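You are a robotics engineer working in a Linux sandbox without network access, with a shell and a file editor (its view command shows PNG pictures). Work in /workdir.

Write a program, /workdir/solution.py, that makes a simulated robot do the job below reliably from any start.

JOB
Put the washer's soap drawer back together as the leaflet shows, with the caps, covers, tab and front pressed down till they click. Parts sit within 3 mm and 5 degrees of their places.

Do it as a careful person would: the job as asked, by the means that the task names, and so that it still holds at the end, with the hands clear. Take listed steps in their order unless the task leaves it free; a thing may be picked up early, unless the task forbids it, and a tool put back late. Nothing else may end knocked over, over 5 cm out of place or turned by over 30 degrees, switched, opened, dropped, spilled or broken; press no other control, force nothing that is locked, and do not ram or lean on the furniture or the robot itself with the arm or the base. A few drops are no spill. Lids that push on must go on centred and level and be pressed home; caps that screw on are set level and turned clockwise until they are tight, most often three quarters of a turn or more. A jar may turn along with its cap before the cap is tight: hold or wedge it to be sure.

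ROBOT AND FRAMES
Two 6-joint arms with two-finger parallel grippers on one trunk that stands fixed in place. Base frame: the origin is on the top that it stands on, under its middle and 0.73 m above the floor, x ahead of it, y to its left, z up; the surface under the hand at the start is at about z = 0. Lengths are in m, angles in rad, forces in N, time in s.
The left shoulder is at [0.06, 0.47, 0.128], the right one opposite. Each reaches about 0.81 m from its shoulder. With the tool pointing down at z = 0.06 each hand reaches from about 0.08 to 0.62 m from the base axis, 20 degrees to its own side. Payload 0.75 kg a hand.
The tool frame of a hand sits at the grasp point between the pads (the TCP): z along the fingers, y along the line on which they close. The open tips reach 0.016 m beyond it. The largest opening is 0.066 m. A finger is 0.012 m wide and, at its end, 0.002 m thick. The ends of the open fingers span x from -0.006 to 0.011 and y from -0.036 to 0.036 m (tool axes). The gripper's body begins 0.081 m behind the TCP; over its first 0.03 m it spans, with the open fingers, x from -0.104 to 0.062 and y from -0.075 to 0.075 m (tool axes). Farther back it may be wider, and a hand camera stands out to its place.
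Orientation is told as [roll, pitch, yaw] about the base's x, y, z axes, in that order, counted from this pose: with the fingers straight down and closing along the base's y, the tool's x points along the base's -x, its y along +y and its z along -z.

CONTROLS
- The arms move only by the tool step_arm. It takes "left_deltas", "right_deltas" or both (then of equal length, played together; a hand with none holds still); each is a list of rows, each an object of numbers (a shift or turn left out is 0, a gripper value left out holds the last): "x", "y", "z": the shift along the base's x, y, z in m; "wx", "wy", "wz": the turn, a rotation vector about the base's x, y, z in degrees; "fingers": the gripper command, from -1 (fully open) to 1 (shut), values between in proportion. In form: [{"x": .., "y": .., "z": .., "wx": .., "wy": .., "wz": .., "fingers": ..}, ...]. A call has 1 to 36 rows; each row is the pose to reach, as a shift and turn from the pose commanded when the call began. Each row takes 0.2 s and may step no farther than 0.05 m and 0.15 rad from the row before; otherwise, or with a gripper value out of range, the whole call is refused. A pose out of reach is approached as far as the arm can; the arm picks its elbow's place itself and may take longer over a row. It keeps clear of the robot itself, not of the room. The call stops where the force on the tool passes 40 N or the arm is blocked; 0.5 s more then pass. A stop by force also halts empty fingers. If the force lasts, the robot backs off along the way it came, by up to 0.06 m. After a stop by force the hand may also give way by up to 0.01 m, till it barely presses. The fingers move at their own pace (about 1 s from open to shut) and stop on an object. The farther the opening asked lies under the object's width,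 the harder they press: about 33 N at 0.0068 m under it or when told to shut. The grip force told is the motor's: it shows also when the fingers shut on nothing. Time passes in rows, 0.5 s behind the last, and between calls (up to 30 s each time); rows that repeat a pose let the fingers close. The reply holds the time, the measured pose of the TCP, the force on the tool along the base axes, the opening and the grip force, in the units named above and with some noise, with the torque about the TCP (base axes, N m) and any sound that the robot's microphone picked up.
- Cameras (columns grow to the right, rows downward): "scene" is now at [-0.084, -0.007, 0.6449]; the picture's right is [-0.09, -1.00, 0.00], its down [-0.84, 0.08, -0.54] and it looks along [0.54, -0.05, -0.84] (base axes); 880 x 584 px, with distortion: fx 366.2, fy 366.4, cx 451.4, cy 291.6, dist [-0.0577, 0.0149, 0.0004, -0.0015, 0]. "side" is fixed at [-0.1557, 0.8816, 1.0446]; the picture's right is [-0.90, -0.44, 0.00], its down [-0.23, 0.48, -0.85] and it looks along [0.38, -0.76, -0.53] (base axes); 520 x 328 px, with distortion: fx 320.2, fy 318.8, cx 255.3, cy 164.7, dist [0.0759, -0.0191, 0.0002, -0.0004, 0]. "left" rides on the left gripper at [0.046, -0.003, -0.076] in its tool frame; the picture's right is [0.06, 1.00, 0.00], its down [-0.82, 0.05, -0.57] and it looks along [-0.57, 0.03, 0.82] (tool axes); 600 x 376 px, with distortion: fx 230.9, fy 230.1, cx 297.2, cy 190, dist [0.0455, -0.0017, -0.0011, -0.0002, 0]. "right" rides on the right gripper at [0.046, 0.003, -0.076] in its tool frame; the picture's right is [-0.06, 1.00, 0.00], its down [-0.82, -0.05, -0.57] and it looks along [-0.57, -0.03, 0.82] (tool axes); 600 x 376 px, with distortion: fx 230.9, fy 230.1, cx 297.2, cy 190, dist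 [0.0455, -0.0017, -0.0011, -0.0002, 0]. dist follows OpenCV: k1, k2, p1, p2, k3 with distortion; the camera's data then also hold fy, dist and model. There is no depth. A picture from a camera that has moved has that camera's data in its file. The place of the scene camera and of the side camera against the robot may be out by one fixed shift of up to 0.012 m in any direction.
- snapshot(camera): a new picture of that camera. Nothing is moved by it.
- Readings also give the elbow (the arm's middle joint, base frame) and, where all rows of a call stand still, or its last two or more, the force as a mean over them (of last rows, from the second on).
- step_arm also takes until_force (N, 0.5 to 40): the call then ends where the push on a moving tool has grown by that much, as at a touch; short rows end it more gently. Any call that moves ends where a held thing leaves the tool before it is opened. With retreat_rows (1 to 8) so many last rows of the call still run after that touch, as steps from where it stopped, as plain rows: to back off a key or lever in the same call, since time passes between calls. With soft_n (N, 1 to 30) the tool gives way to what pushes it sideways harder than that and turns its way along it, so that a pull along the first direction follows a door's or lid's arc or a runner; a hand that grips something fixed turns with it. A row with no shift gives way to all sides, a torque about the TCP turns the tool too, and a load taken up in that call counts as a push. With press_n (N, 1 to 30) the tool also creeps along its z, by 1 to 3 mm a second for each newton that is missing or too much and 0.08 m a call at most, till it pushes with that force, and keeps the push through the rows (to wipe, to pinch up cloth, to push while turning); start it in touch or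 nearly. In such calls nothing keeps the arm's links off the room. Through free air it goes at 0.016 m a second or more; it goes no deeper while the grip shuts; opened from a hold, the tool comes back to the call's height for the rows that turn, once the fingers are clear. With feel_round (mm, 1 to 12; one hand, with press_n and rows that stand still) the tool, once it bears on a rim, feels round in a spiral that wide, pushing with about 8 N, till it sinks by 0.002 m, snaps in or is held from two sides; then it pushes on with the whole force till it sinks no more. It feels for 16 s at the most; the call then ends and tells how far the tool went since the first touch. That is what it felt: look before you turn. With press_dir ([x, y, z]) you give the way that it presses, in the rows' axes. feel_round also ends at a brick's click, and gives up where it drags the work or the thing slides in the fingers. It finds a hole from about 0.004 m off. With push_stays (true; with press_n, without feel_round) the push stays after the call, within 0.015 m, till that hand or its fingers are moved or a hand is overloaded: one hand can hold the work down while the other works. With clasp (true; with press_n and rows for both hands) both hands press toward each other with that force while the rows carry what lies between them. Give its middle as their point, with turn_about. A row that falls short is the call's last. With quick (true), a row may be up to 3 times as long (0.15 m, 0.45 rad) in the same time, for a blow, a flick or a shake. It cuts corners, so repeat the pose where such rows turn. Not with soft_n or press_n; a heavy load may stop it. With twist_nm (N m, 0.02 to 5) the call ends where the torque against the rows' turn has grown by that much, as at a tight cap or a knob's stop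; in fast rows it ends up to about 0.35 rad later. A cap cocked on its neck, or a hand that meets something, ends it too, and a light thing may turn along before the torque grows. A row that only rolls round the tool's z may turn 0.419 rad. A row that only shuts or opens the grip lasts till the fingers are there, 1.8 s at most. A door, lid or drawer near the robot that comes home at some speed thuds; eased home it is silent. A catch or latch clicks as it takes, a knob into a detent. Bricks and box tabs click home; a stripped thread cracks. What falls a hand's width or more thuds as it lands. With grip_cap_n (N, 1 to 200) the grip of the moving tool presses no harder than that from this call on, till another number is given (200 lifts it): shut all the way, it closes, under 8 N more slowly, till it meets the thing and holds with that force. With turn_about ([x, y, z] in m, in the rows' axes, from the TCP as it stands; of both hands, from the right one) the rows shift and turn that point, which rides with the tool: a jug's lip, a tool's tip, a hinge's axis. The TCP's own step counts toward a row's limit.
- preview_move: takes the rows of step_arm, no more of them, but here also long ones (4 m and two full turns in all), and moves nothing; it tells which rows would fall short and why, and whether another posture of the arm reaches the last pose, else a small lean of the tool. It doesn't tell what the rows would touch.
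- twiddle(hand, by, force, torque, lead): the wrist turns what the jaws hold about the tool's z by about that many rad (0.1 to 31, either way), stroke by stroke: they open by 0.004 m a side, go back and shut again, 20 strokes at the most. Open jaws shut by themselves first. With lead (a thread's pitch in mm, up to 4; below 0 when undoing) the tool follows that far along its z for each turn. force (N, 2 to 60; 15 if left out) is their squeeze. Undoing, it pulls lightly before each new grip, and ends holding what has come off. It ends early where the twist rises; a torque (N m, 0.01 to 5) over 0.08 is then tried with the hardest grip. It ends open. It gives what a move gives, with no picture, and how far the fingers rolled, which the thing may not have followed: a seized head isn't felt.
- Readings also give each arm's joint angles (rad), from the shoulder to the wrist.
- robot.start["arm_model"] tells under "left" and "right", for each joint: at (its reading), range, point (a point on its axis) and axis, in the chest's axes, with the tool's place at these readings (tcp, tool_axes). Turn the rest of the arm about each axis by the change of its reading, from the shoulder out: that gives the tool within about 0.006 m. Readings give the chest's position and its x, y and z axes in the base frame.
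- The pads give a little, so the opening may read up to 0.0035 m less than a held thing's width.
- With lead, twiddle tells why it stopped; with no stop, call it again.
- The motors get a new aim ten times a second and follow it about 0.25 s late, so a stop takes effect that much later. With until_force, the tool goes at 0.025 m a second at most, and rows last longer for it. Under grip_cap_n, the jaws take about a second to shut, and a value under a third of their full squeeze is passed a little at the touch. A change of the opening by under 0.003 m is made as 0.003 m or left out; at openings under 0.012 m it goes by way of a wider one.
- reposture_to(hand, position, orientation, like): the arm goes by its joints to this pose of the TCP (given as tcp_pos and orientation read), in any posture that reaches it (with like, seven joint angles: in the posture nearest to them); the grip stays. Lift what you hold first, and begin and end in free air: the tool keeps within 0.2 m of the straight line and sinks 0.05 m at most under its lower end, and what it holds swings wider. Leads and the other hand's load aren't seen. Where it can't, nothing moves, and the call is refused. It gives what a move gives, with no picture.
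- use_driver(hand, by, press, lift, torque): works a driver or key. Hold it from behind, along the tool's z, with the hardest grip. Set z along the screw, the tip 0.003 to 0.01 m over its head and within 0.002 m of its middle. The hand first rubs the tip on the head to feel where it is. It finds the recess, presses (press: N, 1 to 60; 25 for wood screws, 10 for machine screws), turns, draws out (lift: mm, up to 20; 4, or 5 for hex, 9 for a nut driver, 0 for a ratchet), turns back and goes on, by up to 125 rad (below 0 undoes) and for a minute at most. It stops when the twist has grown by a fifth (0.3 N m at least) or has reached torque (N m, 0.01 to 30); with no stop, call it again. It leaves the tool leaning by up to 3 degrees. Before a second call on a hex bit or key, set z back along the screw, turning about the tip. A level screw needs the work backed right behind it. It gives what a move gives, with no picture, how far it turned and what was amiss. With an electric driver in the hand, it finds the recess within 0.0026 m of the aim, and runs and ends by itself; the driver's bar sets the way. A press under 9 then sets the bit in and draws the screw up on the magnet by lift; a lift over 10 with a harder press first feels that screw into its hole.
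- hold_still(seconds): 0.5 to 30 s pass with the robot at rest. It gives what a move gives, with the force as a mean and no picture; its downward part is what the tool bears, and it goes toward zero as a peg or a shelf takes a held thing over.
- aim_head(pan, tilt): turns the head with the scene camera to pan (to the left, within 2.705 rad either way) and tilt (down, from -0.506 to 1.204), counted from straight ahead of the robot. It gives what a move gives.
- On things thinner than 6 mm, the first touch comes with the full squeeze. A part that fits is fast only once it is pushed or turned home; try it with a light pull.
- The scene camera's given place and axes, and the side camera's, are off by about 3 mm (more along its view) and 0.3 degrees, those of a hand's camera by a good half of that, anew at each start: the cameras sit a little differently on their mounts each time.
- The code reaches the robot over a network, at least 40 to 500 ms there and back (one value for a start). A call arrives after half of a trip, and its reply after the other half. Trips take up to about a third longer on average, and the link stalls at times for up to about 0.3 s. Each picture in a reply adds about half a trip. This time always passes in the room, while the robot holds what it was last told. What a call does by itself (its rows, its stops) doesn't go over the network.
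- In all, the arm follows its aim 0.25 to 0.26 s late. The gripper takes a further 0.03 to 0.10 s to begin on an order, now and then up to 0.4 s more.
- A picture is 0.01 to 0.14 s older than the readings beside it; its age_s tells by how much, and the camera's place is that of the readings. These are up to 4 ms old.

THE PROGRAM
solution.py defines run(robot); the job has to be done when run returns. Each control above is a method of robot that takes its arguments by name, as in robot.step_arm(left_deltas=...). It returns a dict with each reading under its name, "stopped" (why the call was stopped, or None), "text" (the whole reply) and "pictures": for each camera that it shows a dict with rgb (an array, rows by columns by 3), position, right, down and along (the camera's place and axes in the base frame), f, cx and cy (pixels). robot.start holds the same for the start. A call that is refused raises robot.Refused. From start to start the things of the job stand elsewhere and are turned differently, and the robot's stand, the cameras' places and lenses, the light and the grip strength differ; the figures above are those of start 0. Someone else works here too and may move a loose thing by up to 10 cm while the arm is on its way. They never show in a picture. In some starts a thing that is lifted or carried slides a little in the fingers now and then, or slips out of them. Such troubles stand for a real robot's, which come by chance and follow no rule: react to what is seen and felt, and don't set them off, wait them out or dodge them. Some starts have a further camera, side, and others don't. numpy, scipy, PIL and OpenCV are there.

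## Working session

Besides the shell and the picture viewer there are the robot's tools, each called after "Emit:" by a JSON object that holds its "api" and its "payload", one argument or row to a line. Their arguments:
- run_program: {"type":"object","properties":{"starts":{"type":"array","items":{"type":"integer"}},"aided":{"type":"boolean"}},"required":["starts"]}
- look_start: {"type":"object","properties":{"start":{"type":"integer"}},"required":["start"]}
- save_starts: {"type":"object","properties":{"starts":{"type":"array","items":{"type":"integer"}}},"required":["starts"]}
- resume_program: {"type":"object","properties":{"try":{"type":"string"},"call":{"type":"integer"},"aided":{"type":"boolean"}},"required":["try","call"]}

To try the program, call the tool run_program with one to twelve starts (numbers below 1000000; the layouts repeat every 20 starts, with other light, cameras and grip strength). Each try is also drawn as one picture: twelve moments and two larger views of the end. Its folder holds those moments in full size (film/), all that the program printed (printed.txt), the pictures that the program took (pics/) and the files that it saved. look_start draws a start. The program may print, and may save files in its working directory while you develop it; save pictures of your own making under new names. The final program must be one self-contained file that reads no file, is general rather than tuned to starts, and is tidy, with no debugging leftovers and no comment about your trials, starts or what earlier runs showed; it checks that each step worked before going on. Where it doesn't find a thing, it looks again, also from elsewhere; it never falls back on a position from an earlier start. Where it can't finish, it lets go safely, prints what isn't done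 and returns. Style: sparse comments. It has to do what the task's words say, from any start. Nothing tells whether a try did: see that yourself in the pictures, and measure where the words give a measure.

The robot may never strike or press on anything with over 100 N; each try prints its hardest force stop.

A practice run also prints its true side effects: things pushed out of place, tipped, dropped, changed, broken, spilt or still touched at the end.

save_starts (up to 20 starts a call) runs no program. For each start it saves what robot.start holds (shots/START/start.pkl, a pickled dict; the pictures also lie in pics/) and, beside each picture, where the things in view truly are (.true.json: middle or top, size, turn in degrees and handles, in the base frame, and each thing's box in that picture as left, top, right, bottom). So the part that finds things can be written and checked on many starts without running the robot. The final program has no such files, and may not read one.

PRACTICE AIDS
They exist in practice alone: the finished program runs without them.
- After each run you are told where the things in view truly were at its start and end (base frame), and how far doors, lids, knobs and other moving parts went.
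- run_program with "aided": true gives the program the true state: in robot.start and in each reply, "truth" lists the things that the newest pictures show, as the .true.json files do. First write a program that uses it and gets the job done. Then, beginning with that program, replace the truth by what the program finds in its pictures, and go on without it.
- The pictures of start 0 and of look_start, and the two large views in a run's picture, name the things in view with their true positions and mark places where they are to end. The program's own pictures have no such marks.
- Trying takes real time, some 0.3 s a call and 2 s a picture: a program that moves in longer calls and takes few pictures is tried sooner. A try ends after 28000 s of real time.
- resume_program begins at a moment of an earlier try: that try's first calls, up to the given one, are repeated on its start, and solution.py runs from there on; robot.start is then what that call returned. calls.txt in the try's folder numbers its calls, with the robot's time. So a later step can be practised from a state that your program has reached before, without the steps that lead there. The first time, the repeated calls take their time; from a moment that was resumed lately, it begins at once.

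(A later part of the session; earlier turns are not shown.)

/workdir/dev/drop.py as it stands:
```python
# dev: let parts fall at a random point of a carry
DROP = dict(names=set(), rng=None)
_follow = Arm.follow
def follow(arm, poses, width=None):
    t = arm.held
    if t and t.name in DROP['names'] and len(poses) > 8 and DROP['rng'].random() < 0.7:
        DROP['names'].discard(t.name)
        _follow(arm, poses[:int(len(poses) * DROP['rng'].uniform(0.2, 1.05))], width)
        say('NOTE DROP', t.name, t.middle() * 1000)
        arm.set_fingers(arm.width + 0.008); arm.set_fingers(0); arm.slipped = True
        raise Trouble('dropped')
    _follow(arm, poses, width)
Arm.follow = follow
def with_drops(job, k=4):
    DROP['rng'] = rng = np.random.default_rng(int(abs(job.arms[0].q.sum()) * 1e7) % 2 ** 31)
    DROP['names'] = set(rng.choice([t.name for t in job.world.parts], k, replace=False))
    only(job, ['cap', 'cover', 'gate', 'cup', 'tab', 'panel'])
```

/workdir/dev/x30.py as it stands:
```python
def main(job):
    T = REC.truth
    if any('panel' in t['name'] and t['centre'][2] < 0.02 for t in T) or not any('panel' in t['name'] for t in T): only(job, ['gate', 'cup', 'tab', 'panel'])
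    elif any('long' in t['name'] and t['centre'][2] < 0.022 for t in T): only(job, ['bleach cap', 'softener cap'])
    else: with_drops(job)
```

Emit:
{"api": "run_program", "payload": {
  "starts": [0,20,40,33,24,22,27,32,34,36,37,38],
  "aided": true
}}

```text
start 0: the program ran to its end; ended at 538 s after 297 calls; force stops 0; side effects: none; picture: runs/015_start0/film.png
truly, at the start (base frame, m): soap drawer tub middle [0.375, -0.065, 0.029], turned -90.0 degrees; flow gate middle [0.393, -0.38, 0.044], turned -90.0 degrees; flow gate middle [0.346, -0.38, 0.044], turned -90.0 degrees; liquid soap cup middle [0.325, -0.265, 0.045], turned -90.0 degrees; long siphon cap middle [0.287, 0.251, 0.029], turned -88.0 degrees; bleach cover middle [0.429, 0.263, 0.021], turned -80.0 degrees; long siphon cap middle [0.289, 0.191, 0.029], turned -88.0 degrees; softener cover middle [0.403, 0.147, 0.021], turned -88.0 degrees; short siphon cap middle [0.291, 0.131, 0.026], turned -88.0 degrees; release tab middle [0.288, -0.38, 0.024], turned -90.0 degrees; drawer front panel middle [0.539, -0.375, 0.013], turned -91.0 degrees; ribbed drying mat middle [0.37, -0.325, 0.012], turned -90.0 degrees; small drying mat middle [0.367, 0.194, 0.004], turned -88.0 degrees; soap drawer leaflet middle [0.616, -0.023, 0.133], turned -93.0 degrees
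truly, at the end (base frame, m): soap drawer tub middle [0.375, -0.066, 0.029], turned -91.0 degrees; flow gate middle [0.434, -0.006, 0.04], turned -91.0 degrees; flow gate middle [0.455, -0.127, 0.04], turned -91.0 degrees; liquid soap cup middle [0.322, -0.006, 0.041], turned -91.0 degrees; long siphon cap middle [0.287, 0.251, 0.029], turned -88.0 degrees; bleach cover middle [0.429, 0.263, 0.021], turned -80.0 degrees; long siphon cap middle [0.289, 0.191, 0.029], turned -88.0 degrees; softener cover middle [0.403, 0.147, 0.021], turned -88.0 degrees; short siphon cap middle [0.291, 0.131, 0.026], turned -88.0 degrees; release tab middle [0.443, -0.067, 0.055], turned -90.0 degrees; drawer front panel middle [0.153, 0.131, 0.013], turned -136.0 degrees; ribbed drying mat middle [0.357, -0.329, 0.012], turned -92.0 degrees; small drying mat middle [0.367, 0.194, 0.004], turned -88.0 degrees
GAVE UP front panel

start 20: the program ran to its end; ended at 574 s after 279 calls; force stops 0; side effects: none; picture: runs/015_start20/film.png
truly, at the start (base frame, m): soap drawer tub middle [0.375, -0.065, 0.029], turned -90.0 degrees; flow gate middle [0.393, -0.38, 0.044], turned -90.0 degrees; flow gate middle [0.346, -0.38, 0.044], turned -90.0 degrees; liquid soap cup middle [0.325, -0.265, 0.045], turned -90.0 degrees; long siphon cap middle [0.287, 0.251, 0.029], turned -88.0 degrees; bleach cover middle [0.429, 0.263, 0.021], turned -80.0 degrees; long siphon cap middle [0.289, 0.191, 0.029], turned -88.0 degrees; softener cover middle [0.403, 0.147, 0.021], turned -88.0 degrees; short siphon cap middle [0.291, 0.131, 0.026], turned -88.0 degrees; release tab middle [0.288, -0.38, 0.024], turned -90.0 degrees; drawer front panel middle [0.539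, -0.375, 0.013], turned -91.0 degrees; ribbed drying mat middle [0.37, -0.325, 0.012], turned -90.0 degrees; small drying mat middle [0.367, 0.194, 0.004], turned -88.0 degrees; soap drawer leaflet middle [0.616, -0.023, 0.133], turned -93.0 degrees
truly, at the end (base frame, m): soap drawer tub middle [0.376, -0.067, 0.029], turned -90.0 degrees; flow gate middle [0.435, -0.006, 0.04], turned -90.0 degrees; flow gate middle [0.458, -0.127, 0.04], turned -90.0 degrees; liquid soap cup middle [0.324, -0.007, 0.041], turned -90.0 degrees; long siphon cap middle [0.287, 0.251, 0.029], turned -88.0 degrees; bleach cover middle [0.429, 0.263, 0.021], turned -80.0 degrees; long siphon cap middle [0.289, 0.191, 0.029], turned -88.0 degrees; softener cover middle [0.403, 0.147, 0.021], turned -88.0 degrees; short siphon cap middle [0.291, 0.131, 0.026], turned -88.0 degrees; release tab middle [0.444, -0.067, 0.055], turned -90.0 degrees; drawer front panel middle [0.156, 0.132, 0.013], turned -137.0 degrees; ribbed drying mat middle [0.359, -0.328, 0.012], turned -92.0 degrees; small drying mat middle [0.367, 0.194, 0.004], turned -88.0 degrees
GAVE UP front panel

start 40: the program ran to its end; ended at 595 s after 262 calls; force stops 0; side effects: none; picture: runs/015_start40/film.png
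truly, at the start (base frame, m): soap drawer tub middle [0.375, -0.065, 0.029], turned -90.0 degrees; flow gate middle [0.393, -0.38, 0.044], turned -90.0 degrees; flow gate middle [0.346, -0.38, 0.044], turned -90.0 degrees; liquid soap cup middle [0.325, -0.265, 0.045], turned -90.0 degrees; long siphon cap middle [0.287, 0.251, 0.029], turned -88.0 degrees; bleach cover middle [0.429, 0.263, 0.021], turned -80.0 degrees; long siphon cap middle [0.289, 0.191, 0.029], turned -88.0 degrees; softener cover middle [0.403, 0.147, 0.021], turned -88.0 degrees; short siphon cap middle [0.291, 0.131, 0.026], turned -88.0 degrees; release tab middle [0.288, -0.38, 0.024], turned -90.0 degrees; drawer front panel middle [0.539, -0.375, 0.013], turned -91.0 degrees; ribbed drying mat middle [0.37, -0.325, 0.012], turned -90.0 degrees; small drying mat middle [0.367, 0.194, 0.004], turned -88.0 degrees; soap drawer leaflet middle [0.616, -0.023, 0.133], turned -93.0 degrees
truly, at the end (base frame, m): soap drawer tub middle [0.376, -0.066, 0.029], turned -90.0 degrees; flow gate middle [0.435, -0.006, 0.04], turned -90.0 degrees; flow gate middle [0.457, -0.128, 0.04], turned -91.0 degrees; liquid soap cup middle [0.323, -0.006, 0.041], turned -90.0 degrees; long siphon cap middle [0.287, 0.251, 0.029], turned -88.0 degrees; bleach cover middle [0.429, 0.263, 0.021], turned -80.0 degrees; long siphon cap middle [0.289, 0.191, 0.029], turned -88.0 degrees; softener cover middle [0.403, 0.147, 0.021], turned -88.0 degrees; short siphon cap middle [0.291, 0.131, 0.026], turned -88.0 degrees; release tab middle [0.444, -0.067, 0.055], turned -90.0 degrees; drawer front panel middle [0.154, 0.133, 0.013], turned -136.0 degrees; ribbed drying mat middle [0.359, -0.329, 0.012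], turned -92.0 degrees; small drying mat middle [0.367, 0.194, 0.004], turned -88.0 degrees
GAVE UP front panel

start 33: the program ran to its end; ended at 297 s after 152 calls; force stops 0; side effects: none; picture: runs/015_start33/film.png
truly, at the start (base frame, m): soap drawer tub middle [0.375, -0.065, 0.029], turned -90.0 degrees; flow gate middle [0.393, -0.38, 0.044], turned -90.0 degrees; flow gate middle [0.346, -0.38, 0.044], turned -90.0 degrees; liquid soap cup middle [0.325, -0.265, 0.045], turned -90.0 degrees; long siphon cap middle [0.285, 0.265, 0.018], turned -153.0 degrees; bleach cover middle [0.405, 0.233, 0.021], turned -90.0 degrees; long siphon cap middle [0.292, 0.185, 0.029], turned -90.0 degrees; softener cover middle [0.405, 0.137, 0.021], turned -90.0 degrees; short siphon cap middle [0.292, 0.125, 0.026], turned -90.0 degrees; release tab middle [0.288, -0.38, 0.024], turned -90.0 degrees; drawer front panel middle [0.455, -0.325, 0.049], turned -90.0 degrees; small drying mat middle [0.37, 0.185, 0.004], turned -90.0 degrees; ribbed drying mat middle [0.37, -0.325, 0.012], turned -90.0 degrees; soap drawer leaflet middle [0.62, -0.025, 0.133], turned -93.0 degrees
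truly, at the end (base frame, m): soap drawer tub middle [0.379, -0.066, 0.029], turned -90.0 degrees; flow gate middle [0.393, -0.38, 0.044], turned -90.0 degrees; flow gate middle [0.346, -0.38, 0.044], turned -90.0 degrees; liquid soap cup middle [0.325, -0.265, 0.045], turned -90.0 degrees; long siphon cap middle [0.35, -0.066, 0.027], turned -30.0 degrees; bleach cover middle [0.405, 0.233, 0.021], turned -90.0 degrees; long siphon cap middle [0.38, -0.127, 0.027], turned -148.0 degrees; softener cover middle [0.405, 0.137, 0.021], turned -90.0 degrees; short siphon cap middle [0.292, 0.125, 0.026], turned -90.0 degrees; release tab middle [0.288, -0.38, 0.024], turned -90.0 degrees; drawer front panel middle [0.455, -0.325, 0.049], turned -90.0 degrees; ribbed drying mat middle [0.37, -0.325, 0.012], turned -90.0 degrees; small drying mat middle [0.37, 0.185, 0.004], turned -90.0 degrees

start 24: the program ran to its end; ended at 483 s after 198 calls; force stops 0; side effects: none; picture: runs/015_start24/film.png
truly, at the start (base frame, m): soap drawer tub middle [0.375, -0.065, 0.029], turned -90.0 degrees; flow gate middle [0.393, -0.38, 0.044], turned -90.0 degrees; flow gate middle [0.346, -0.38, 0.044], turned -90.0 degrees; liquid soap cup middle [0.325, -0.265, 0.045], turned -90.0 degrees; long siphon cap middle [0.301, 0.234, 0.018], turned -16.0 degrees; bleach cover middle [0.405, 0.233, 0.021], turned -90.0 degrees; long siphon cap middle [0.292, 0.185, 0.029], turned -90.0 degrees; softener cover middle [0.405, 0.137, 0.021], turned -90.0 degrees; short siphon cap middle [0.292, 0.125, 0.026], turned -90.0 degrees; release tab middle [0.288, -0.38, 0.024], turned -90.0 degrees; drawer front panel middle [0.454, -0.325, 0.049], turned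 -90.0 degrees; small drying mat middle [0.37, 0.185, 0.004], turned -90.0 degrees; ribbed drying mat middle [0.37, -0.325, 0.012], turned -90.0 degrees; soap drawer leaflet middle [0.627, -0.089, 0.133], turned -87.0 degrees
truly, at the end (base frame, m): soap drawer tub middle [0.377, -0.067, 0.029], turned -90.0 degrees; flow gate middle [0.393, -0.38, 0.044], turned -90.0 degrees; flow gate middle [0.346, -0.38, 0.044], turned -90.0 degrees; liquid soap cup middle [0.325, -0.265, 0.045], turned -90.0 degrees; long siphon cap middle [0.379, -0.127, 0.027], turned -148.0 degrees; bleach cover middle [0.405, 0.233, 0.021], turned -90.0 degrees; long siphon cap middle [0.348, -0.067, 0.027], turned -130.0 degrees; softener cover middle [0.405, 0.137, 0.021], turned -90.0 degrees; short siphon cap middle [0.292, 0.125, 0.026], turned -90.0 degrees; release tab middle [0.288, -0.38, 0.024], turned -90.0 degrees; drawer front panel middle [0.454, -0.325, 0.049], turned -90.0 degrees; ribbed drying mat middle [0.37, -0.325, 0.012], turned -90.0 degrees; small drying mat middle [0.37, 0.185, 0.004], turned -90.0 degrees

start 22: the program ran to its end; ended at 2815 s after 1372 calls; force stops 0; side effects: none; picture: runs/015_start22/film.png
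truly, at the start (base frame, m): soap drawer tub middle [0.375, -0.065, 0.029], turned -90.0 degrees; flow gate middle [0.393, -0.38, 0.044], turned -90.0 degrees; flow gate middle [0.346, -0.38, 0.044], turned -90.0 degrees; liquid soap cup middle [0.325, -0.265, 0.045], turned -90.0 degrees; long siphon cap middle [0.292, 0.245, 0.029], turned -90.0 degrees; bleach cover middle [0.405, 0.233, 0.021], turned -90.0 degrees; long siphon cap middle [0.292, 0.185, 0.029], turned -90.0 degrees; softener cover middle [0.405, 0.137, 0.021], turned -90.0 degrees; short siphon cap middle [0.292, 0.125, 0.026], turned -90.0 degrees; release tab middle [0.288, -0.38, 0.024], turned -90.0 degrees; drawer front panel middle [0.454, -0.325, 0.049], turned -90.0 degrees; small drying mat middle [0.37, 0.185, 0.004], turned -90.0 degrees; ribbed drying mat middle [0.37, -0.325, 0.012], turned -90.0 degrees; soap drawer leaflet middle [0.619, -0.005, 0.133], turned -94.0 degrees
truly, at the end (base frame, m): soap drawer tub middle [0.372, -0.079, 0.029], turned -90.0 degrees; flow gate middle [0.399, -0.079, 0.037], turned -75.0 degrees; flow gate middle [0.511, -0.149, 0.021], turned -4.0 degrees; liquid soap cup middle [0.319, -0.019, 0.041], turned -90.0 degrees; long siphon cap middle [0.373, -0.139, 0.027], turned 113.0 degrees; bleach cover middle [0.32, -0.079, 0.064], turned -90.0 degrees; long siphon cap middle [0.343, -0.079, 0.027], turned -129.0 degrees; softener cover middle [0.335, -0.139, 0.064], turned -90.0 degrees; short siphon cap middle [0.307, -0.019, 0.028], turned -83.0 degrees; release tab middle [0.44, -0.078, 0.055], turned -89.0 degrees; drawer front panel middle [0.252, -0.079, 0.043], turned -90.0 degrees; ribbed drying mat middle [0.354, -0.327, 0.012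], turned -92.0 degrees; small drying mat middle [0.37, 0.185, 0.004], turned -90.0 degrees
GAVE UP right gate
GAVE UP left gate

start 27: the program ran to its end; ended at 3113 s after 843 calls; force stops 1, the hardest at 41 N; side effects: none; picture: runs/015_start27/film.png
truly, at the start (base frame, m): soap drawer tub middle [0.375, -0.065, 0.029], turned -90.0 degrees; flow gate middle [0.393, -0.38, 0.044], turned -90.0 degrees; flow gate middle [0.346, -0.38, 0.044], turned -90.0 degrees; liquid soap cup middle [0.325, -0.265, 0.045], turned -90.0 degrees; long siphon cap middle [0.292, 0.245, 0.029], turned -90.0 degrees; bleach cover middle [0.405, 0.233, 0.021], turned -90.0 degrees; long siphon cap middle [0.292, 0.185, 0.029], turned -90.0 degrees; softener cover middle [0.405, 0.137, 0.021], turned -90.0 degrees; short siphon cap middle [0.292, 0.125, 0.026], turned -90.0 degrees; release tab middle [0.288, -0.38, 0.024], turned -90.0 degrees; drawer front panel middle [0.454, -0.325, 0.049], turned -90.0 degrees; small drying mat middle [0.37, 0.185, 0.004], turned -90.0 degrees; ribbed drying mat middle [0.37, -0.325, 0.012], turned -90.0 degrees; soap drawer leaflet middle [0.618, -0.081, 0.133], turned -91.0 degrees
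truly, at the end (base frame, m): soap drawer tub middle [0.369, -0.049, 0.029], turned -92.0 degrees; flow gate middle [0.43, 0.01, 0.04], turned -92.0 degrees; flow gate middle [0.449, -0.112, 0.04], turned -92.0 degrees; liquid soap cup middle [0.319, 0.014, 0.041], turned -92.0 degrees; long siphon cap middle [0.34, -0.048, 0.027], turned 81.0 degrees; bleach cover middle [0.317, -0.047, 0.064], turned -92.0 degrees; long siphon cap middle [0.368, -0.109, 0.027], turned -147.0 degrees; softener cover middle [0.33, -0.108, 0.064], turned -92.0 degrees; short siphon cap middle [0.307, 0.014, 0.028], turned -95.0 degrees; release tab middle [0.437, -0.051, 0.055], turned -91.0 degrees; drawer front panel middle [0.309, -0.19, 0.084], turned -95.0 degrees; ribbed drying mat middle [0.355, -0.329, 0.012], turned -91.0 degrees; small drying mat middle [0.37, 0.185, 0.004], turned -90.0 degrees
GAVE UP front panel

start 32: the program ran to its end; ended at 1062 s after 562 calls; force stops 0; side effects: none; picture: runs/015_start32/film.png
truly, at the start (base frame, m): soap drawer tub middle [0.375, -0.065, 0.029], turned -90.0 degrees; flow gate middle [0.393, -0.38, 0.044], turned -90.0 degrees; flow gate middle [0.346, -0.38, 0.044], turned -90.0 degrees; liquid soap cup middle [0.325, -0.265, 0.045], turned -90.0 degrees; long siphon cap middle [0.292, 0.245, 0.029], turned -90.0 degrees; bleach cover middle [0.405, 0.233, 0.021], turned -90.0 degrees; long siphon cap middle [0.292, 0.185, 0.029], turned -90.0 degrees; softener cover middle [0.405, 0.137, 0.021], turned -90.0 degrees; short siphon cap middle [0.292, 0.125, 0.026], turned -90.0 degrees; release tab middle [0.288, -0.38, 0.024], turned -90.0 degrees; drawer front panel middle [0.455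, -0.325, 0.049], turned -90.0 degrees; small drying mat middle [0.37, 0.185, 0.004], turned -90.0 degrees; ribbed drying mat middle [0.37, -0.325, 0.012], turned -90.0 degrees; soap drawer leaflet middle [0.627, -0.035, 0.133], turned -86.0 degrees
truly, at the end (base frame, m): soap drawer tub middle [0.376, -0.072, 0.029], turned -90.0 degrees; flow gate middle [0.434, -0.011, 0.04], turned -90.0 degrees; flow gate middle [0.288, -0.336, 0.013], turned -129.0 degrees; liquid soap cup middle [0.323, -0.012, 0.041], turned -90.0 degrees; long siphon cap middle [0.377, -0.132, 0.027], turned -157.0 degrees; bleach cover middle [0.324, -0.072, 0.064], turned -90.0 degrees; long siphon cap middle [0.347, -0.072, 0.027], turned -136.0 degrees; softener cover middle [0.339, -0.132, 0.064], turned -90.0 degrees; short siphon cap middle [0.311, -0.012, 0.028], turned -85.0 degrees; release tab middle [0.444, -0.072, 0.055], turned -89.0 degrees; drawer front panel middle [0.256, -0.072, 0.043], turned -90.0 degrees; ribbed drying mat middle [0.352, -0.33, 0.012], turned -91.0 degrees; small drying mat middle [0.37, 0.185, 0.004], turned -90.0 degrees
GAVE UP right gate

start 34: the program ran to its end; ended at 1092 s after 561 calls; force stops 0; side effects: none; picture: runs/015_start34/film.png
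truly, at the start (base frame, m): soap drawer tub middle [0.375, -0.065, 0.029], turned -90.0 degrees; flow gate middle [0.393, -0.38, 0.044], turned -90.0 degrees; flow gate middle [0.346, -0.38, 0.044], turned -90.0 degrees; liquid soap cup middle [0.325, -0.265, 0.045], turned -90.0 degrees; long siphon cap middle [0.292, 0.245, 0.029], turned -90.0 degrees; bleach cover middle [0.405, 0.233, 0.021], turned -90.0 degrees; long siphon cap middle [0.292, 0.185, 0.029], turned -90.0 degrees; softener cover middle [0.405, 0.137, 0.021], turned -90.0 degrees; short siphon cap middle [0.292, 0.125, 0.026], turned -90.0 degrees; release tab middle [0.288, -0.38, 0.024], turned -90.0 degrees; drawer front panel middle [0.455, -0.325, 0.049], turned -90.0 degrees; small drying mat middle [0.37, 0.185, 0.004], turned -90.0 degrees; ribbed drying mat middle [0.37, -0.325, 0.012], turned -90.0 degrees; soap drawer leaflet middle [0.618, -0.132, 0.133], turned -93.0 degrees
truly, at the end (base frame, m): soap drawer tub middle [0.379, -0.07, 0.029], turned -90.0 degrees; flow gate middle [0.46, -0.131, 0.04], turned -90.0 degrees; flow gate middle [0.391, -0.329, 0.018], turned -22.0 degrees; liquid soap cup middle [0.327, -0.01, 0.041], turned -90.0 degrees; long siphon cap middle [0.38, -0.131, 0.027], turned -158.0 degrees; bleach cover middle [0.327, -0.07, 0.064], turned -90.0 degrees; long siphon cap middle [0.35, -0.07, 0.027], turned -142.0 degrees; softener cover middle [0.342, -0.13, 0.064], turned -90.0 degrees; short siphon cap middle [0.315, -0.01, 0.028], turned -95.0 degrees; release tab middle [0.447, -0.071, 0.055], turned -90.0 degrees; drawer front panel middle [0.259, -0.07, 0.043], turned -90.0 degrees; ribbed drying mat middle [0.353, -0.329, 0.012], turned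 -91.0 degrees; small drying mat middle [0.37, 0.185, 0.004], turned -90.0 degrees
GAVE UP left gate

start 36: the program ran to its end; ended at 2871 s after 1442 calls; force stops 0; side effects: none; picture: runs/015_start36/film.png
truly, at the start (base frame, m): soap drawer tub middle [0.375, -0.065, 0.029], turned -90.0 degrees; flow gate middle [0.393, -0.38, 0.044], turned -90.0 degrees; flow gate middle [0.346, -0.38, 0.044], turned -90.0 degrees; liquid soap cup middle [0.325, -0.265, 0.045], turned -90.0 degrees; long siphon cap middle [0.292, 0.245, 0.029], turned -90.0 degrees; bleach cover middle [0.405, 0.233, 0.021], turned -90.0 degrees; long siphon cap middle [0.292, 0.185, 0.029], turned -90.0 degrees; softener cover middle [0.405, 0.137, 0.021], turned -90.0 degrees; short siphon cap middle [0.292, 0.125, 0.026], turned -90.0 degrees; release tab middle [0.288, -0.38, 0.024], turned -90.0 degrees; drawer front panel middle [0.454, -0.325, 0.049], turned -90.0 degrees; small drying mat middle [0.37, 0.185, 0.004], turned -90.0 degrees; ribbed drying mat middle [0.37, -0.325, 0.012], turned -90.0 degrees; soap drawer leaflet middle [0.631, -0.095, 0.133], turned -90.0 degrees
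truly, at the end (base frame, m): soap drawer tub middle [0.347, -0.034, 0.029], turned -96.0 degrees; flow gate middle [0.331, -0.278, 0.013], turned -177.0 degrees; flow gate middle [0.421, -0.103, 0.04], turned -96.0 degrees; liquid soap cup middle [0.302, 0.032, 0.041], turned -96.0 degrees; long siphon cap middle [0.318, -0.031, 0.027], turned -2.0 degrees; bleach cover middle [0.295, -0.028, 0.064], turned -96.0 degrees; long siphon cap middle [0.342, -0.094, 0.027], turned -145.0 degrees; softener cover middle [0.304, -0.09, 0.064], turned -96.0 degrees; short siphon cap middle [0.29, 0.033, 0.028], turned -93.0 degrees; release tab middle [0.415, -0.041, 0.055], turned -95.0 degrees; drawer front panel middle [0.228, -0.021, 0.043], turned -96.0 degrees; ribbed drying mat middle [0.345, -0.328, 0.012], turned -90.0 degrees; small drying mat middle [0.37, 0.185, 0.004], turned -90.0 degrees
GAVE UP left gate

start 37: the program ran to its end; ended at 1813 s after 712 calls; force stops 0; side effects: none; picture: runs/015_start37/film.png
truly, at the start (base frame, m): soap drawer tub middle [0.375, -0.065, 0.029], turned -90.0 degrees; flow gate middle [0.393, -0.38, 0.044], turned -90.0 degrees; flow gate middle [0.346, -0.38, 0.044], turned -90.0 degrees; liquid soap cup middle [0.325, -0.265, 0.045], turned -90.0 degrees; long siphon cap middle [0.292, 0.245, 0.029], turned -90.0 degrees; bleach cover middle [0.405, 0.233, 0.021], turned -90.0 degrees; long siphon cap middle [0.292, 0.185, 0.029], turned -90.0 degrees; softener cover middle [0.405, 0.137, 0.021], turned -90.0 degrees; short siphon cap middle [0.292, 0.125, 0.026], turned -90.0 degrees; release tab middle [0.288, -0.38, 0.024], turned -90.0 degrees; drawer front panel middle [0.454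, -0.325, 0.049], turned -90.0 degrees; small drying mat middle [0.37, 0.185, 0.004], turned -90.0 degrees; ribbed drying mat middle [0.37, -0.325, 0.012], turned -90.0 degrees; soap drawer leaflet middle [0.618, 0.023, 0.133], turned -89.0 degrees
truly, at the end (base frame, m): soap drawer tub middle [0.367, -0.087, 0.029], turned -87.0 degrees; flow gate middle [0.369, -0.316, 0.013], turned -98.0 degrees; flow gate middle [0.422, -0.024, 0.04], turned -87.0 degrees; liquid soap cup middle [0.328, -0.018, 0.053], turned -142.0 degrees; long siphon cap middle [0.338, -0.089, 0.027], turned 68.0 degrees; bleach cover middle [0.315, -0.09, 0.064], turned -87.0 degrees; long siphon cap middle [0.371, -0.147, 0.027], turned -148.0 degrees; softener cover middle [0.333, -0.149, 0.064], turned -87.0 degrees; short siphon cap middle [0.292, 0.125, 0.026], turned -90.0 degrees; release tab middle [0.435, -0.084, 0.055], turned -87.0 degrees; drawer front panel middle [0.247, -0.093, 0.043], turned -87.0 degrees; ribbed drying mat middle [0.352, -0.329, 0.012], turned -92.0 degrees; small drying mat middle [0.37, 0.185, 0.004], turned -90.0 degrees
GAVE UP right gate
GAVE UP liquid cup
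GAVE UP short cap

start 38: the program ran to its end; ended at 1220 s after 647 calls; force stops 0; side effects: none; picture: runs/015_start38/film.png
truly, at the start (base frame, m): soap drawer tub middle [0.375, -0.065, 0.029], turned -90.0 degrees; flow gate middle [0.393, -0.38, 0.044], turned -90.0 degrees; flow gate middle [0.346, -0.38, 0.044], turned -90.0 degrees; liquid soap cup middle [0.325, -0.265, 0.045], turned -90.0 degrees; long siphon cap middle [0.292, 0.245, 0.029], turned -90.0 degrees; bleach cover middle [0.405, 0.233, 0.021], turned -90.0 degrees; long siphon cap middle [0.292, 0.185, 0.029], turned -90.0 degrees; softener cover middle [0.405, 0.137, 0.021], turned -90.0 degrees; short siphon cap middle [0.292, 0.125, 0.026], turned -90.0 degrees; release tab middle [0.288, -0.38, 0.024], turned -90.0 degrees; drawer front panel middle [0.454, -0.325, 0.049], turned -90.0 degrees; small drying mat middle [0.37, 0.185, 0.004], turned -90.0 degrees; soap drawer leaflet middle [0.611, -0.013, 0.133], turned -92.0 degrees; ribbed drying mat middle [0.37, -0.325, 0.012], turned -90.0 degrees
truly, at the end (base frame, m): soap drawer tub middle [0.378, -0.066, 0.029], turned -90.0 degrees; flow gate middle [0.437, -0.005, 0.04], turned -90.0 degrees; flow gate middle [0.459, -0.127, 0.04], turned -90.0 degrees; liquid soap cup middle [0.326, -0.006, 0.041], turned -90.0 degrees; long siphon cap middle [0.379, -0.126, 0.027], turned -158.0 degrees; bleach cover middle [0.326, -0.066, 0.064], turned -90.0 degrees; long siphon cap middle [0.349, -0.066, 0.027], turned -146.0 degrees; softener cover middle [0.341, -0.126, 0.064], turned -90.0 degrees; short siphon cap middle [0.314, -0.006, 0.028], turned -86.0 degrees; release tab middle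 [0.446, -0.066, 0.055], turned 90.0 degrees; drawer front panel middle [0.258, -0.066, 0.043], turned -90.0 degrees; ribbed drying mat middle [0.349, -0.329, 0.012], turned -91.0 degrees; small drying mat middle [0.37, 0.185, 0.004], turned -90.0 degrees
```

```bash
cd /workdir; python3 dev/sumry.py 015 0,20,40,33,24 | sed -E 's/^(== [^ ]+ [0-9]+s).*(release_tab:Rs)/\1 ... \2/'; f(){ echo "== $1"; awk -F'[][ ]' -v a=$2 -v b=$3 '$2>=a && $2<=b' runs/$1/debug.txt | grep -v "tub ok" | cut -c1-170; }; n=$(grep -m1 "PICK front" runs/015_start0/debug.txt | tr -d '[' | cut -d' ' -f1); f 015_start0 $((n-4)) $((n+32)) | grep -v "track scene [^f]"
```

```text
== 015_start0 538s ... release_tab:Rs | 207:snap | 227:front_panel:Rt | 248:front_panel:Lt(30) | 249:left hand OOR: row 16 (row 16: joint 4 at its end (1 is at the shoulder); s | 249:! the left hand was stopped on its way | 251:front_panel:Lt(30) | 252:left hand OOR: row 2 (row 2: joint 4 at its end (1 is at the shoulder); sho | 252:! the left hand was stopped on its way | 254:front_panel:Lt(30) | 255:left hand OOR: row 2 (row 2: joint 4 at its end (1 is at the shoulder); sho | 255:! the left hand was stopped on its way | 257:front_panel:Lt(30) | 258:left hand OOR: row 2 (row 2: joint 4 at its end (1 is at the shoulder); sho | 258:! the left hand was stopped on its way | 260:front_panel:Lt(30) | 261:left hand OOR: row 2 (row 2: joint 4 at its end (1 is at the shoulder); sho | 261:! the left hand was stopped on its way | 263:front_panel:Lt(30) | 264:left hand OOR: row 1 (row 1: joint 4 at its end (1 is at the shoulder); sho | 264:! the left hand was stopped on its way | 266:front_panel:Lt(30) | 267:left hand OOR: row 1 (row 1: joint 4 at its end (1 is at the shoulder); sho | 267:! the left hand was stopped on its way | 269:front_panel:Lt(30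) | 270:left hand OOR: row 1 (row 1: joint 4 at its end (1 is at the shoulder); sho | 270:! the left hand was stopped on its way | 272:front_panel:Lt(30) | 273:left hand OOR: row 1 (row 1: joint 4 at its end (1 is at the shoulder); sho | 273:! the left hand was stopped on its way | 275:front_panel:Lt(30) | 276:left hand OOR: row 1 (row 1: joint 4 at its end (1 is at the shoulder); sho | 276:! the left hand was stopped on its way | 278:front_panel:Lt(30) | 279:left hand OOR: row 1 (row 1: joint 4 at its end (1 is at the shoulder); sho | 279:! the left hand was stopped on its way | 281:front_panel:Lt(30) | 282:left hand OOR: row 2 (row 2: joint 4 at its end (1 is at the shoulder); sho | 282:! the left hand was stopped on its way | 284:front_panel:Lt(30) | 285:left hand OOR: row 2 (row 2: joint 4 at its end (1 is at the shoulder); sho | 285:! the left hand was stopped on its way | 286:GAVE UP front panel | 286:PUT_AWAY front panel | 296:left hand OOR: row 15 (row 15: joint 4 at its end (1 is at the shoulder); s | 296:! the left hand was stopped on its way | 297:left hand OOR: row 2 (row 2: joint 4, 6 at its end (1 is at the shoulder);  | 297:! the left hand was stopped on its way | 297:END cpu 86.508176845
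== 015_start20 574s ... release_tab:Rs | 191:snap | 211:front_panel:Rt | 229:front_panel:Lt(30) | 230:left hand OOR: row 15 (row 15: joint 4 at its end (1 is at the shoulder); s | 230:! the left hand was stopped on its way | 232:front_panel:Lt(30) | 233:left hand OOR: row 2 (row 2: joint 4 at its end (1 is at the shoulder); sho | 233:! the left hand was stopped on its way | 235:front_panel:Lt(30) | 236:left hand OOR: row 2 (row 2: joint 4 at its end (1 is at the shoulder); sho | 236:! the left hand was stopped on its way | 238:front_panel:Lt(30) | 239:left hand OOR: row 2 (row 2: joint 4 at its end (1 is at the shoulder); sho | 239:! the left hand was stopped on its way | 241:front_panel:Lt(30) | 242:left hand OOR: row 2 (row 2: joint 4 at its end (1 is at the shoulder); sho | 242:! the left hand was stopped on its way | 244:front_panel:Lt(30) | 245:left hand OOR: row 1 (row 1: joint 4 at its end (1 is at the shoulder); sho | 245:! the left hand was stopped on its way | 247:front_panel:Lt(30) | 248:left hand OOR: row 2 (row 2: joint 4 at its end (1 is at the shoulder); sho | 248:! the left hand was stopped on its way | 250:front_panel:Lt(30) | 251:left hand OOR: row 2 (row 2: joint 4 at its end (1 is at the shoulder); sho | 251:! the left hand was stopped on its way | 253:front_panel:Lt(30) | 254:left hand OOR: row 2 (row 2: joint 4 at its end (1 is at the shoulder); sho | 254:! the left hand was stopped on its way | 256:front_panel:Lt(30) | 257:left hand OOR: row 2 (row 2: joint 4 at its end (1 is at the shoulder); sho | 257:! the left hand was stopped on its way | 259:front_panel:Lt(30) | 260:left hand OOR: row 1 (row 1: joint 4 at its end (1 is at the shoulder); sho | 260:! the left hand was stopped on its way | 262:front_panel:Lt(30) | 263:left hand OOR: row 1 (row 1: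 joint 4, 5 at its end (1 is at the shoulder);  | 263:! the left hand was stopped on its way | 265:front_panel:Lt(30) | 266:left hand OOR: row 1 (row 1: joint 4, 5 at its end (1 is at the shoulder);  | 266:! the left hand was stopped on its way | 267:GAVE UP front panel | 267:PUT_AWAY front panel | 278:left hand OOR: row 15 (row 15: joint 4 at its end (1 is at the shoulder); s | 278:! the left hand was stopped on its way | 279:left hand OOR: row 2 (row 2: joint 4, 6 at its end (1 is at the shoulder);  | 279:! the left hand was stopped on its way | 279:END cpu 82.72061322
== 015_start24 483s 4:nofind:scene | 23:NOTE top True 1.0 | 34:bleach_cap:Lt | 51:bleach_cap:Rs | 70:PRESS bleach cap | 82:snap | 91:NOTE top False -0.0 | 97:softener_cap:Lt | 108:! the softener cap is not where it was seen | 114:NOTE top False -0.0 | 120:softener_cap:Rt | 130:NOTE top True -0.0 | 139:softener_cap:Lt(32) | 159:softener_cap:Rs | 183:PRESS softener cap | 194:snap | 198:END cpu 31.068377887
== 015_start33 297s 24:NOTE top True 0.0 | 33:bleach_cap:Lt(41) | 52:bleach_cap:Rs | 70:PRESS bleach cap | 80:snap | 89:NOTE top True 1.0 | 99:softener_cap:Lt | 117:softener_cap:Rs | 137:PRESS softener cap | 148:snap | 152:END cpu 28.092183981
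== 015_start40 595s ... release_tab:Rs | 177:snap | 194:front_panel:Rt | 212:front_panel:Lt(29) | 213:left hand OOR: row 15 (row 15: joint 4 at its end (1 is at the shoulder); s | 213:! the left hand was stopped on its way | 215:front_panel:Lt(32) | 216:left hand OOR: row 2 (row 2: joint 4 at its end (1 is at the shoulder); sho | 216:! the left hand was stopped on its way | 218:front_panel:Lt(31) | 219:left hand OOR: row 2 (row 2: joint 4 at its end (1 is at the shoulder); sho | 219:! the left hand was stopped on its way | 221:front_panel:Lt(31) | 222:left hand OOR: row 2 (row 2: joint 4 at its end (1 is at the shoulder); sho | 222:! the left hand was stopped on its way | 224:front_panel:Lt(31) | 225:left hand OOR: row 2 (row 2: joint 4 at its end (1 is at the shoulder); sho | 225:! the left hand was stopped on its way | 227:front_panel:Lt(31) | 228:left hand OOR: row 1 (row 1: joint 4 at its end (1 is at the shoulder); sho | 228:! the left hand was stopped on its way | 230:front_panel:Lt(31) | 231:left hand OOR: row 1 (row 1: joint 4 at its end (1 is at the shoulder); sho | 231:! the left hand was stopped on its way | 233:front_panel:Lt(31) | 234:left hand OOR: row 1 (row 1: joint 4 at its end (1 is at the shoulder); sho | 234:! the left hand was stopped on its way | 236:front_panel:Lt(31) | 237:left hand OOR: row 1 (row 1: joint 4 at its end (1 is at the shoulder); sho | 237:! the left hand was stopped on its way | 239:front_panel:Lt(31) | 240:left hand OOR: row 1 (row 1: joint 4 at its end (1 is at the shoulder); sho | 240:! the left hand was stopped on its way | 242:front_panel:Lt(31) | 243:left hand OOR: row 1 (row 1: joint 4 at its end (1 is at the shoulder); sho | 243:! the left hand was stopped on its way | 245:front_panel:Lt(31) | 246:left hand OOR: row 1 (row 1: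 joint 4 at its end (1 is at the shoulder); sho | 246:! the left hand was stopped on its way | 248:front_panel:Lt(31) | 249:left hand OOR: row 2 (row 2: joint 4 at its end (1 is at the shoulder); sho | 249:! the left hand was stopped on its way | 250:GAVE UP front panel | 250:PUT_AWAY front panel | 261:left hand OOR: row 14 (row 14: joint 4 at its end (1 is at the shoulder); s | 261:! the left hand was stopped on its way | 262:left hand OOR: row 2 (row 2: joint 4, 6 at its end (1 is at the shoulder);  | 262:! the left hand was stopped on its way | 262:END cpu 85.124033637
== 015_start0
[209 414s]     slide right [0.  0.  6.9] F [0.  0.6 5. ] w 26.9 tcp [442.4 -64.1  70.2]
[210 415s]     fingers right 39 -> 38.7
[211 417s]     slide right [-7.6  0.3 44.4] F [ 0.5 -0.2 -1.4] w 38.7 tcp [435.2 -70.4  95.8]
[211 417s] CONFIRM release tab
[211 417s] HOME release tab
[211 417s] PLAN front panel right table  cost 45 pick yaw 87 lean 43; goal yaw 47 lean 45 cpu 79
[212 424s]     move right 29 miss [-2.5  0.6 -4. ] 2.4deg F [-0.3  1.5  1.7] w 65.9 tcp [ 466.5 -367.1   65.6]
[213 424s]   track right front panel ok 209/0.97/50 209/1.00/51  at [ 540.2 -375.2   12.7] up -0.02 yaw -1 err [ 1.2 -0.2 -0.3]
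[213 424s] PICK front panel
[214 426s]     move right 3 miss [-3.6  1.5 -4.8] 2.5deg F [-1.9 -0.4  1.4] w 39.7 tcp [ 485.3 -368.    42.2]
[215 428s]     settle right 1 miss [ 0.5 -0.2  0.1] 0.4deg F [-2.3 -0.3  1.1] w 39.7 tcp [ 489.4 -369.8   47.1]
[216 428s]   track right front panel ok 189/0.96/45 188/0.97/46  at [ 539.9 -375.2   13.2] up -0.02 yaw -1 err [ 0.9 -0.2  0.2]
[217 430s]     slide right [ 15.8  -1.8 -17.3] F [-2.4  0.4  0.7] w 39.7 tcp [ 504.8 -369.4   30.3]
[221 439s]     settle right 4 miss [-0.6  0.7 -0.8] 0.3deg F [-2.5 -0.6  0.5] w 39.7 tcp [ 504.5 -370.6   29.2]
[222 440s]     slide right [-0. -0. -5.] F [-3.6 -0.5  3.7] w 39.7 tcp [ 505.5 -370.7   27.6]
[223 441s]     slide right [0.  0.  1.1] F [-2.7 -0.9  1.6] w 39.7 tcp [ 505.7 -370.7   27.6]
[224 442s]     slide right [10.9 -1.3 -0. ] F [-4.  -0.8  3.3] w 39.7 tcp [ 515.8 -369.3   27.4]
[225 444s]     fingers right 0 -> 23.7
[226 448s]     slide right [ 0.  0. 90.] F [ 0.6  0.5 -2.1] w 15.4 tcp [ 515.5 -371.5  100.3]
[227 448s]   track right front panel ok 204/0.81/42 144/0.76/27  at [ 545.1 -381.4   61. ] up -0.68 yaw -20 err [ 3.1 -0.4 -4. ]
[227 448s] PLAN front panel right table held cost 7 pick yaw 87 lean 42; goal yaw 46 lean 7 cpu 80
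[227 448s] SET_DOWN front panel
[228 454s]     move right 24 miss [-4.9 -0.9 -7.1] 1.0deg F [0.6 0.1 0. ] w 15.4 at [164.7 -16.7  63.9] up -1.00 yaw 175
[229 454s]   track right front panel FAIL 204/0.46/24 238/0.60/36  at [164.2 -16.1  63.8] up -1.00 yaw 169 err [-2.8  2.9 -6.2]
[229 454s]   track right front panel ok 237/0.61/36 237/0.62/37  at [170.2 -10.   64.2] up -0.99 yaw 136 err [ 3.2  9.  -5.8]
[230 456s]     move right 3 miss [-0.1 -2.5 -6. ] 0.6deg F [-1.  -4.9 -1.7] w 15.4 at [170. -18.  45.] up -1.00 yaw -94
[231 457s]     slide right [-0. -0. -5.] F [-0.7 -2.9 -0.3] w 15.4 at [170.4 -16.8  41.1] up -1.00 yaw -94
[232 459s]     slide right [-0. -0. -5.] F [-0.7 -0.6  1. ] w 15.4 at [171.2 -14.1  37.8] up -1.00 yaw -38
[233 460s]     slide right [-0. -0. -5.] F [-0.5 -0.5  3.6] w 15.4 at [171.6 -12.9  35.6] up -1.00 yaw 61
[234 461s]     slide right [-0. -0. -5.] F [ 0.8 -1.7 11.5] w 15.4 at [171.8 -12.6  34.6] up -1.00 yaw 106
[235 462s]     slide right [0.  0.  6.3] F [-0.7 -1.5  1.8] w 15.4 tcp [179.3 -16.6  84.4]
[236 463s]     fingers right 27 -> 27.2
[237 465s]     slide right [ 5.8  0.7 44.6] F [ 0.   0.6 -1.8] w 27.2 tcp [183.8 -19.5 115.3]
[237 465s] PLAN front panel left table  cost 30 pick yaw -45 lean 60; goal yaw 0 lean 30 cpu 81
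[238 470s]     move right 18 miss [ 0.3 -2.2  3.8] 0.7deg F [-2.1  0.2 -1.6] w 27.2 tcp [ 330.3 -472.2  193.8]
[239 475s]     move left 20 miss [-5.   3.8  6.7] 1.7deg F [-0.2  0.2  1.5] w 65.9 tcp [157.9  77.9  76.7]
[240 475s]   track left front panel ok 262/0.59/40 262/0.76/50 JUMP at [164.7 -17.3  40.7] up -1.00 yaw -125 err [-1.3 -0.3 -0.3]
[240 475s] PICK front panel
[241 476s]     move left 4 miss [-2.5  2.8  3.8] 1.4deg F [-0.3  2.   0.8] w 32.0 tcp [171.2  53.5  57.4]
[242 479s]     settle left 1 miss [-0.5  0.6  0.1] 0.2deg F [0.7 1.3 2. ] w 32.0 tcp [173.2  51.3  53.7]
[243 479s]   track left front panel ok 183/0.66/29 182/0.77/35  at [164.4 -17.2  40.9] up -1.00 yaw -97 err [-1.6 -0.2 -0.1]
[244 480s]     slide left [ 16.3 -15.1 -10.8] F [-0.5  2.1  2.3] w 32.0 tcp [190.3  36.2  42.7]
[245 483s]     settle left 1 miss [-0.6  0.1  0.7] 0.2deg F [-0.7  1.9  1.1] w 32.0 tcp [187.7  36.3  42.5]
```

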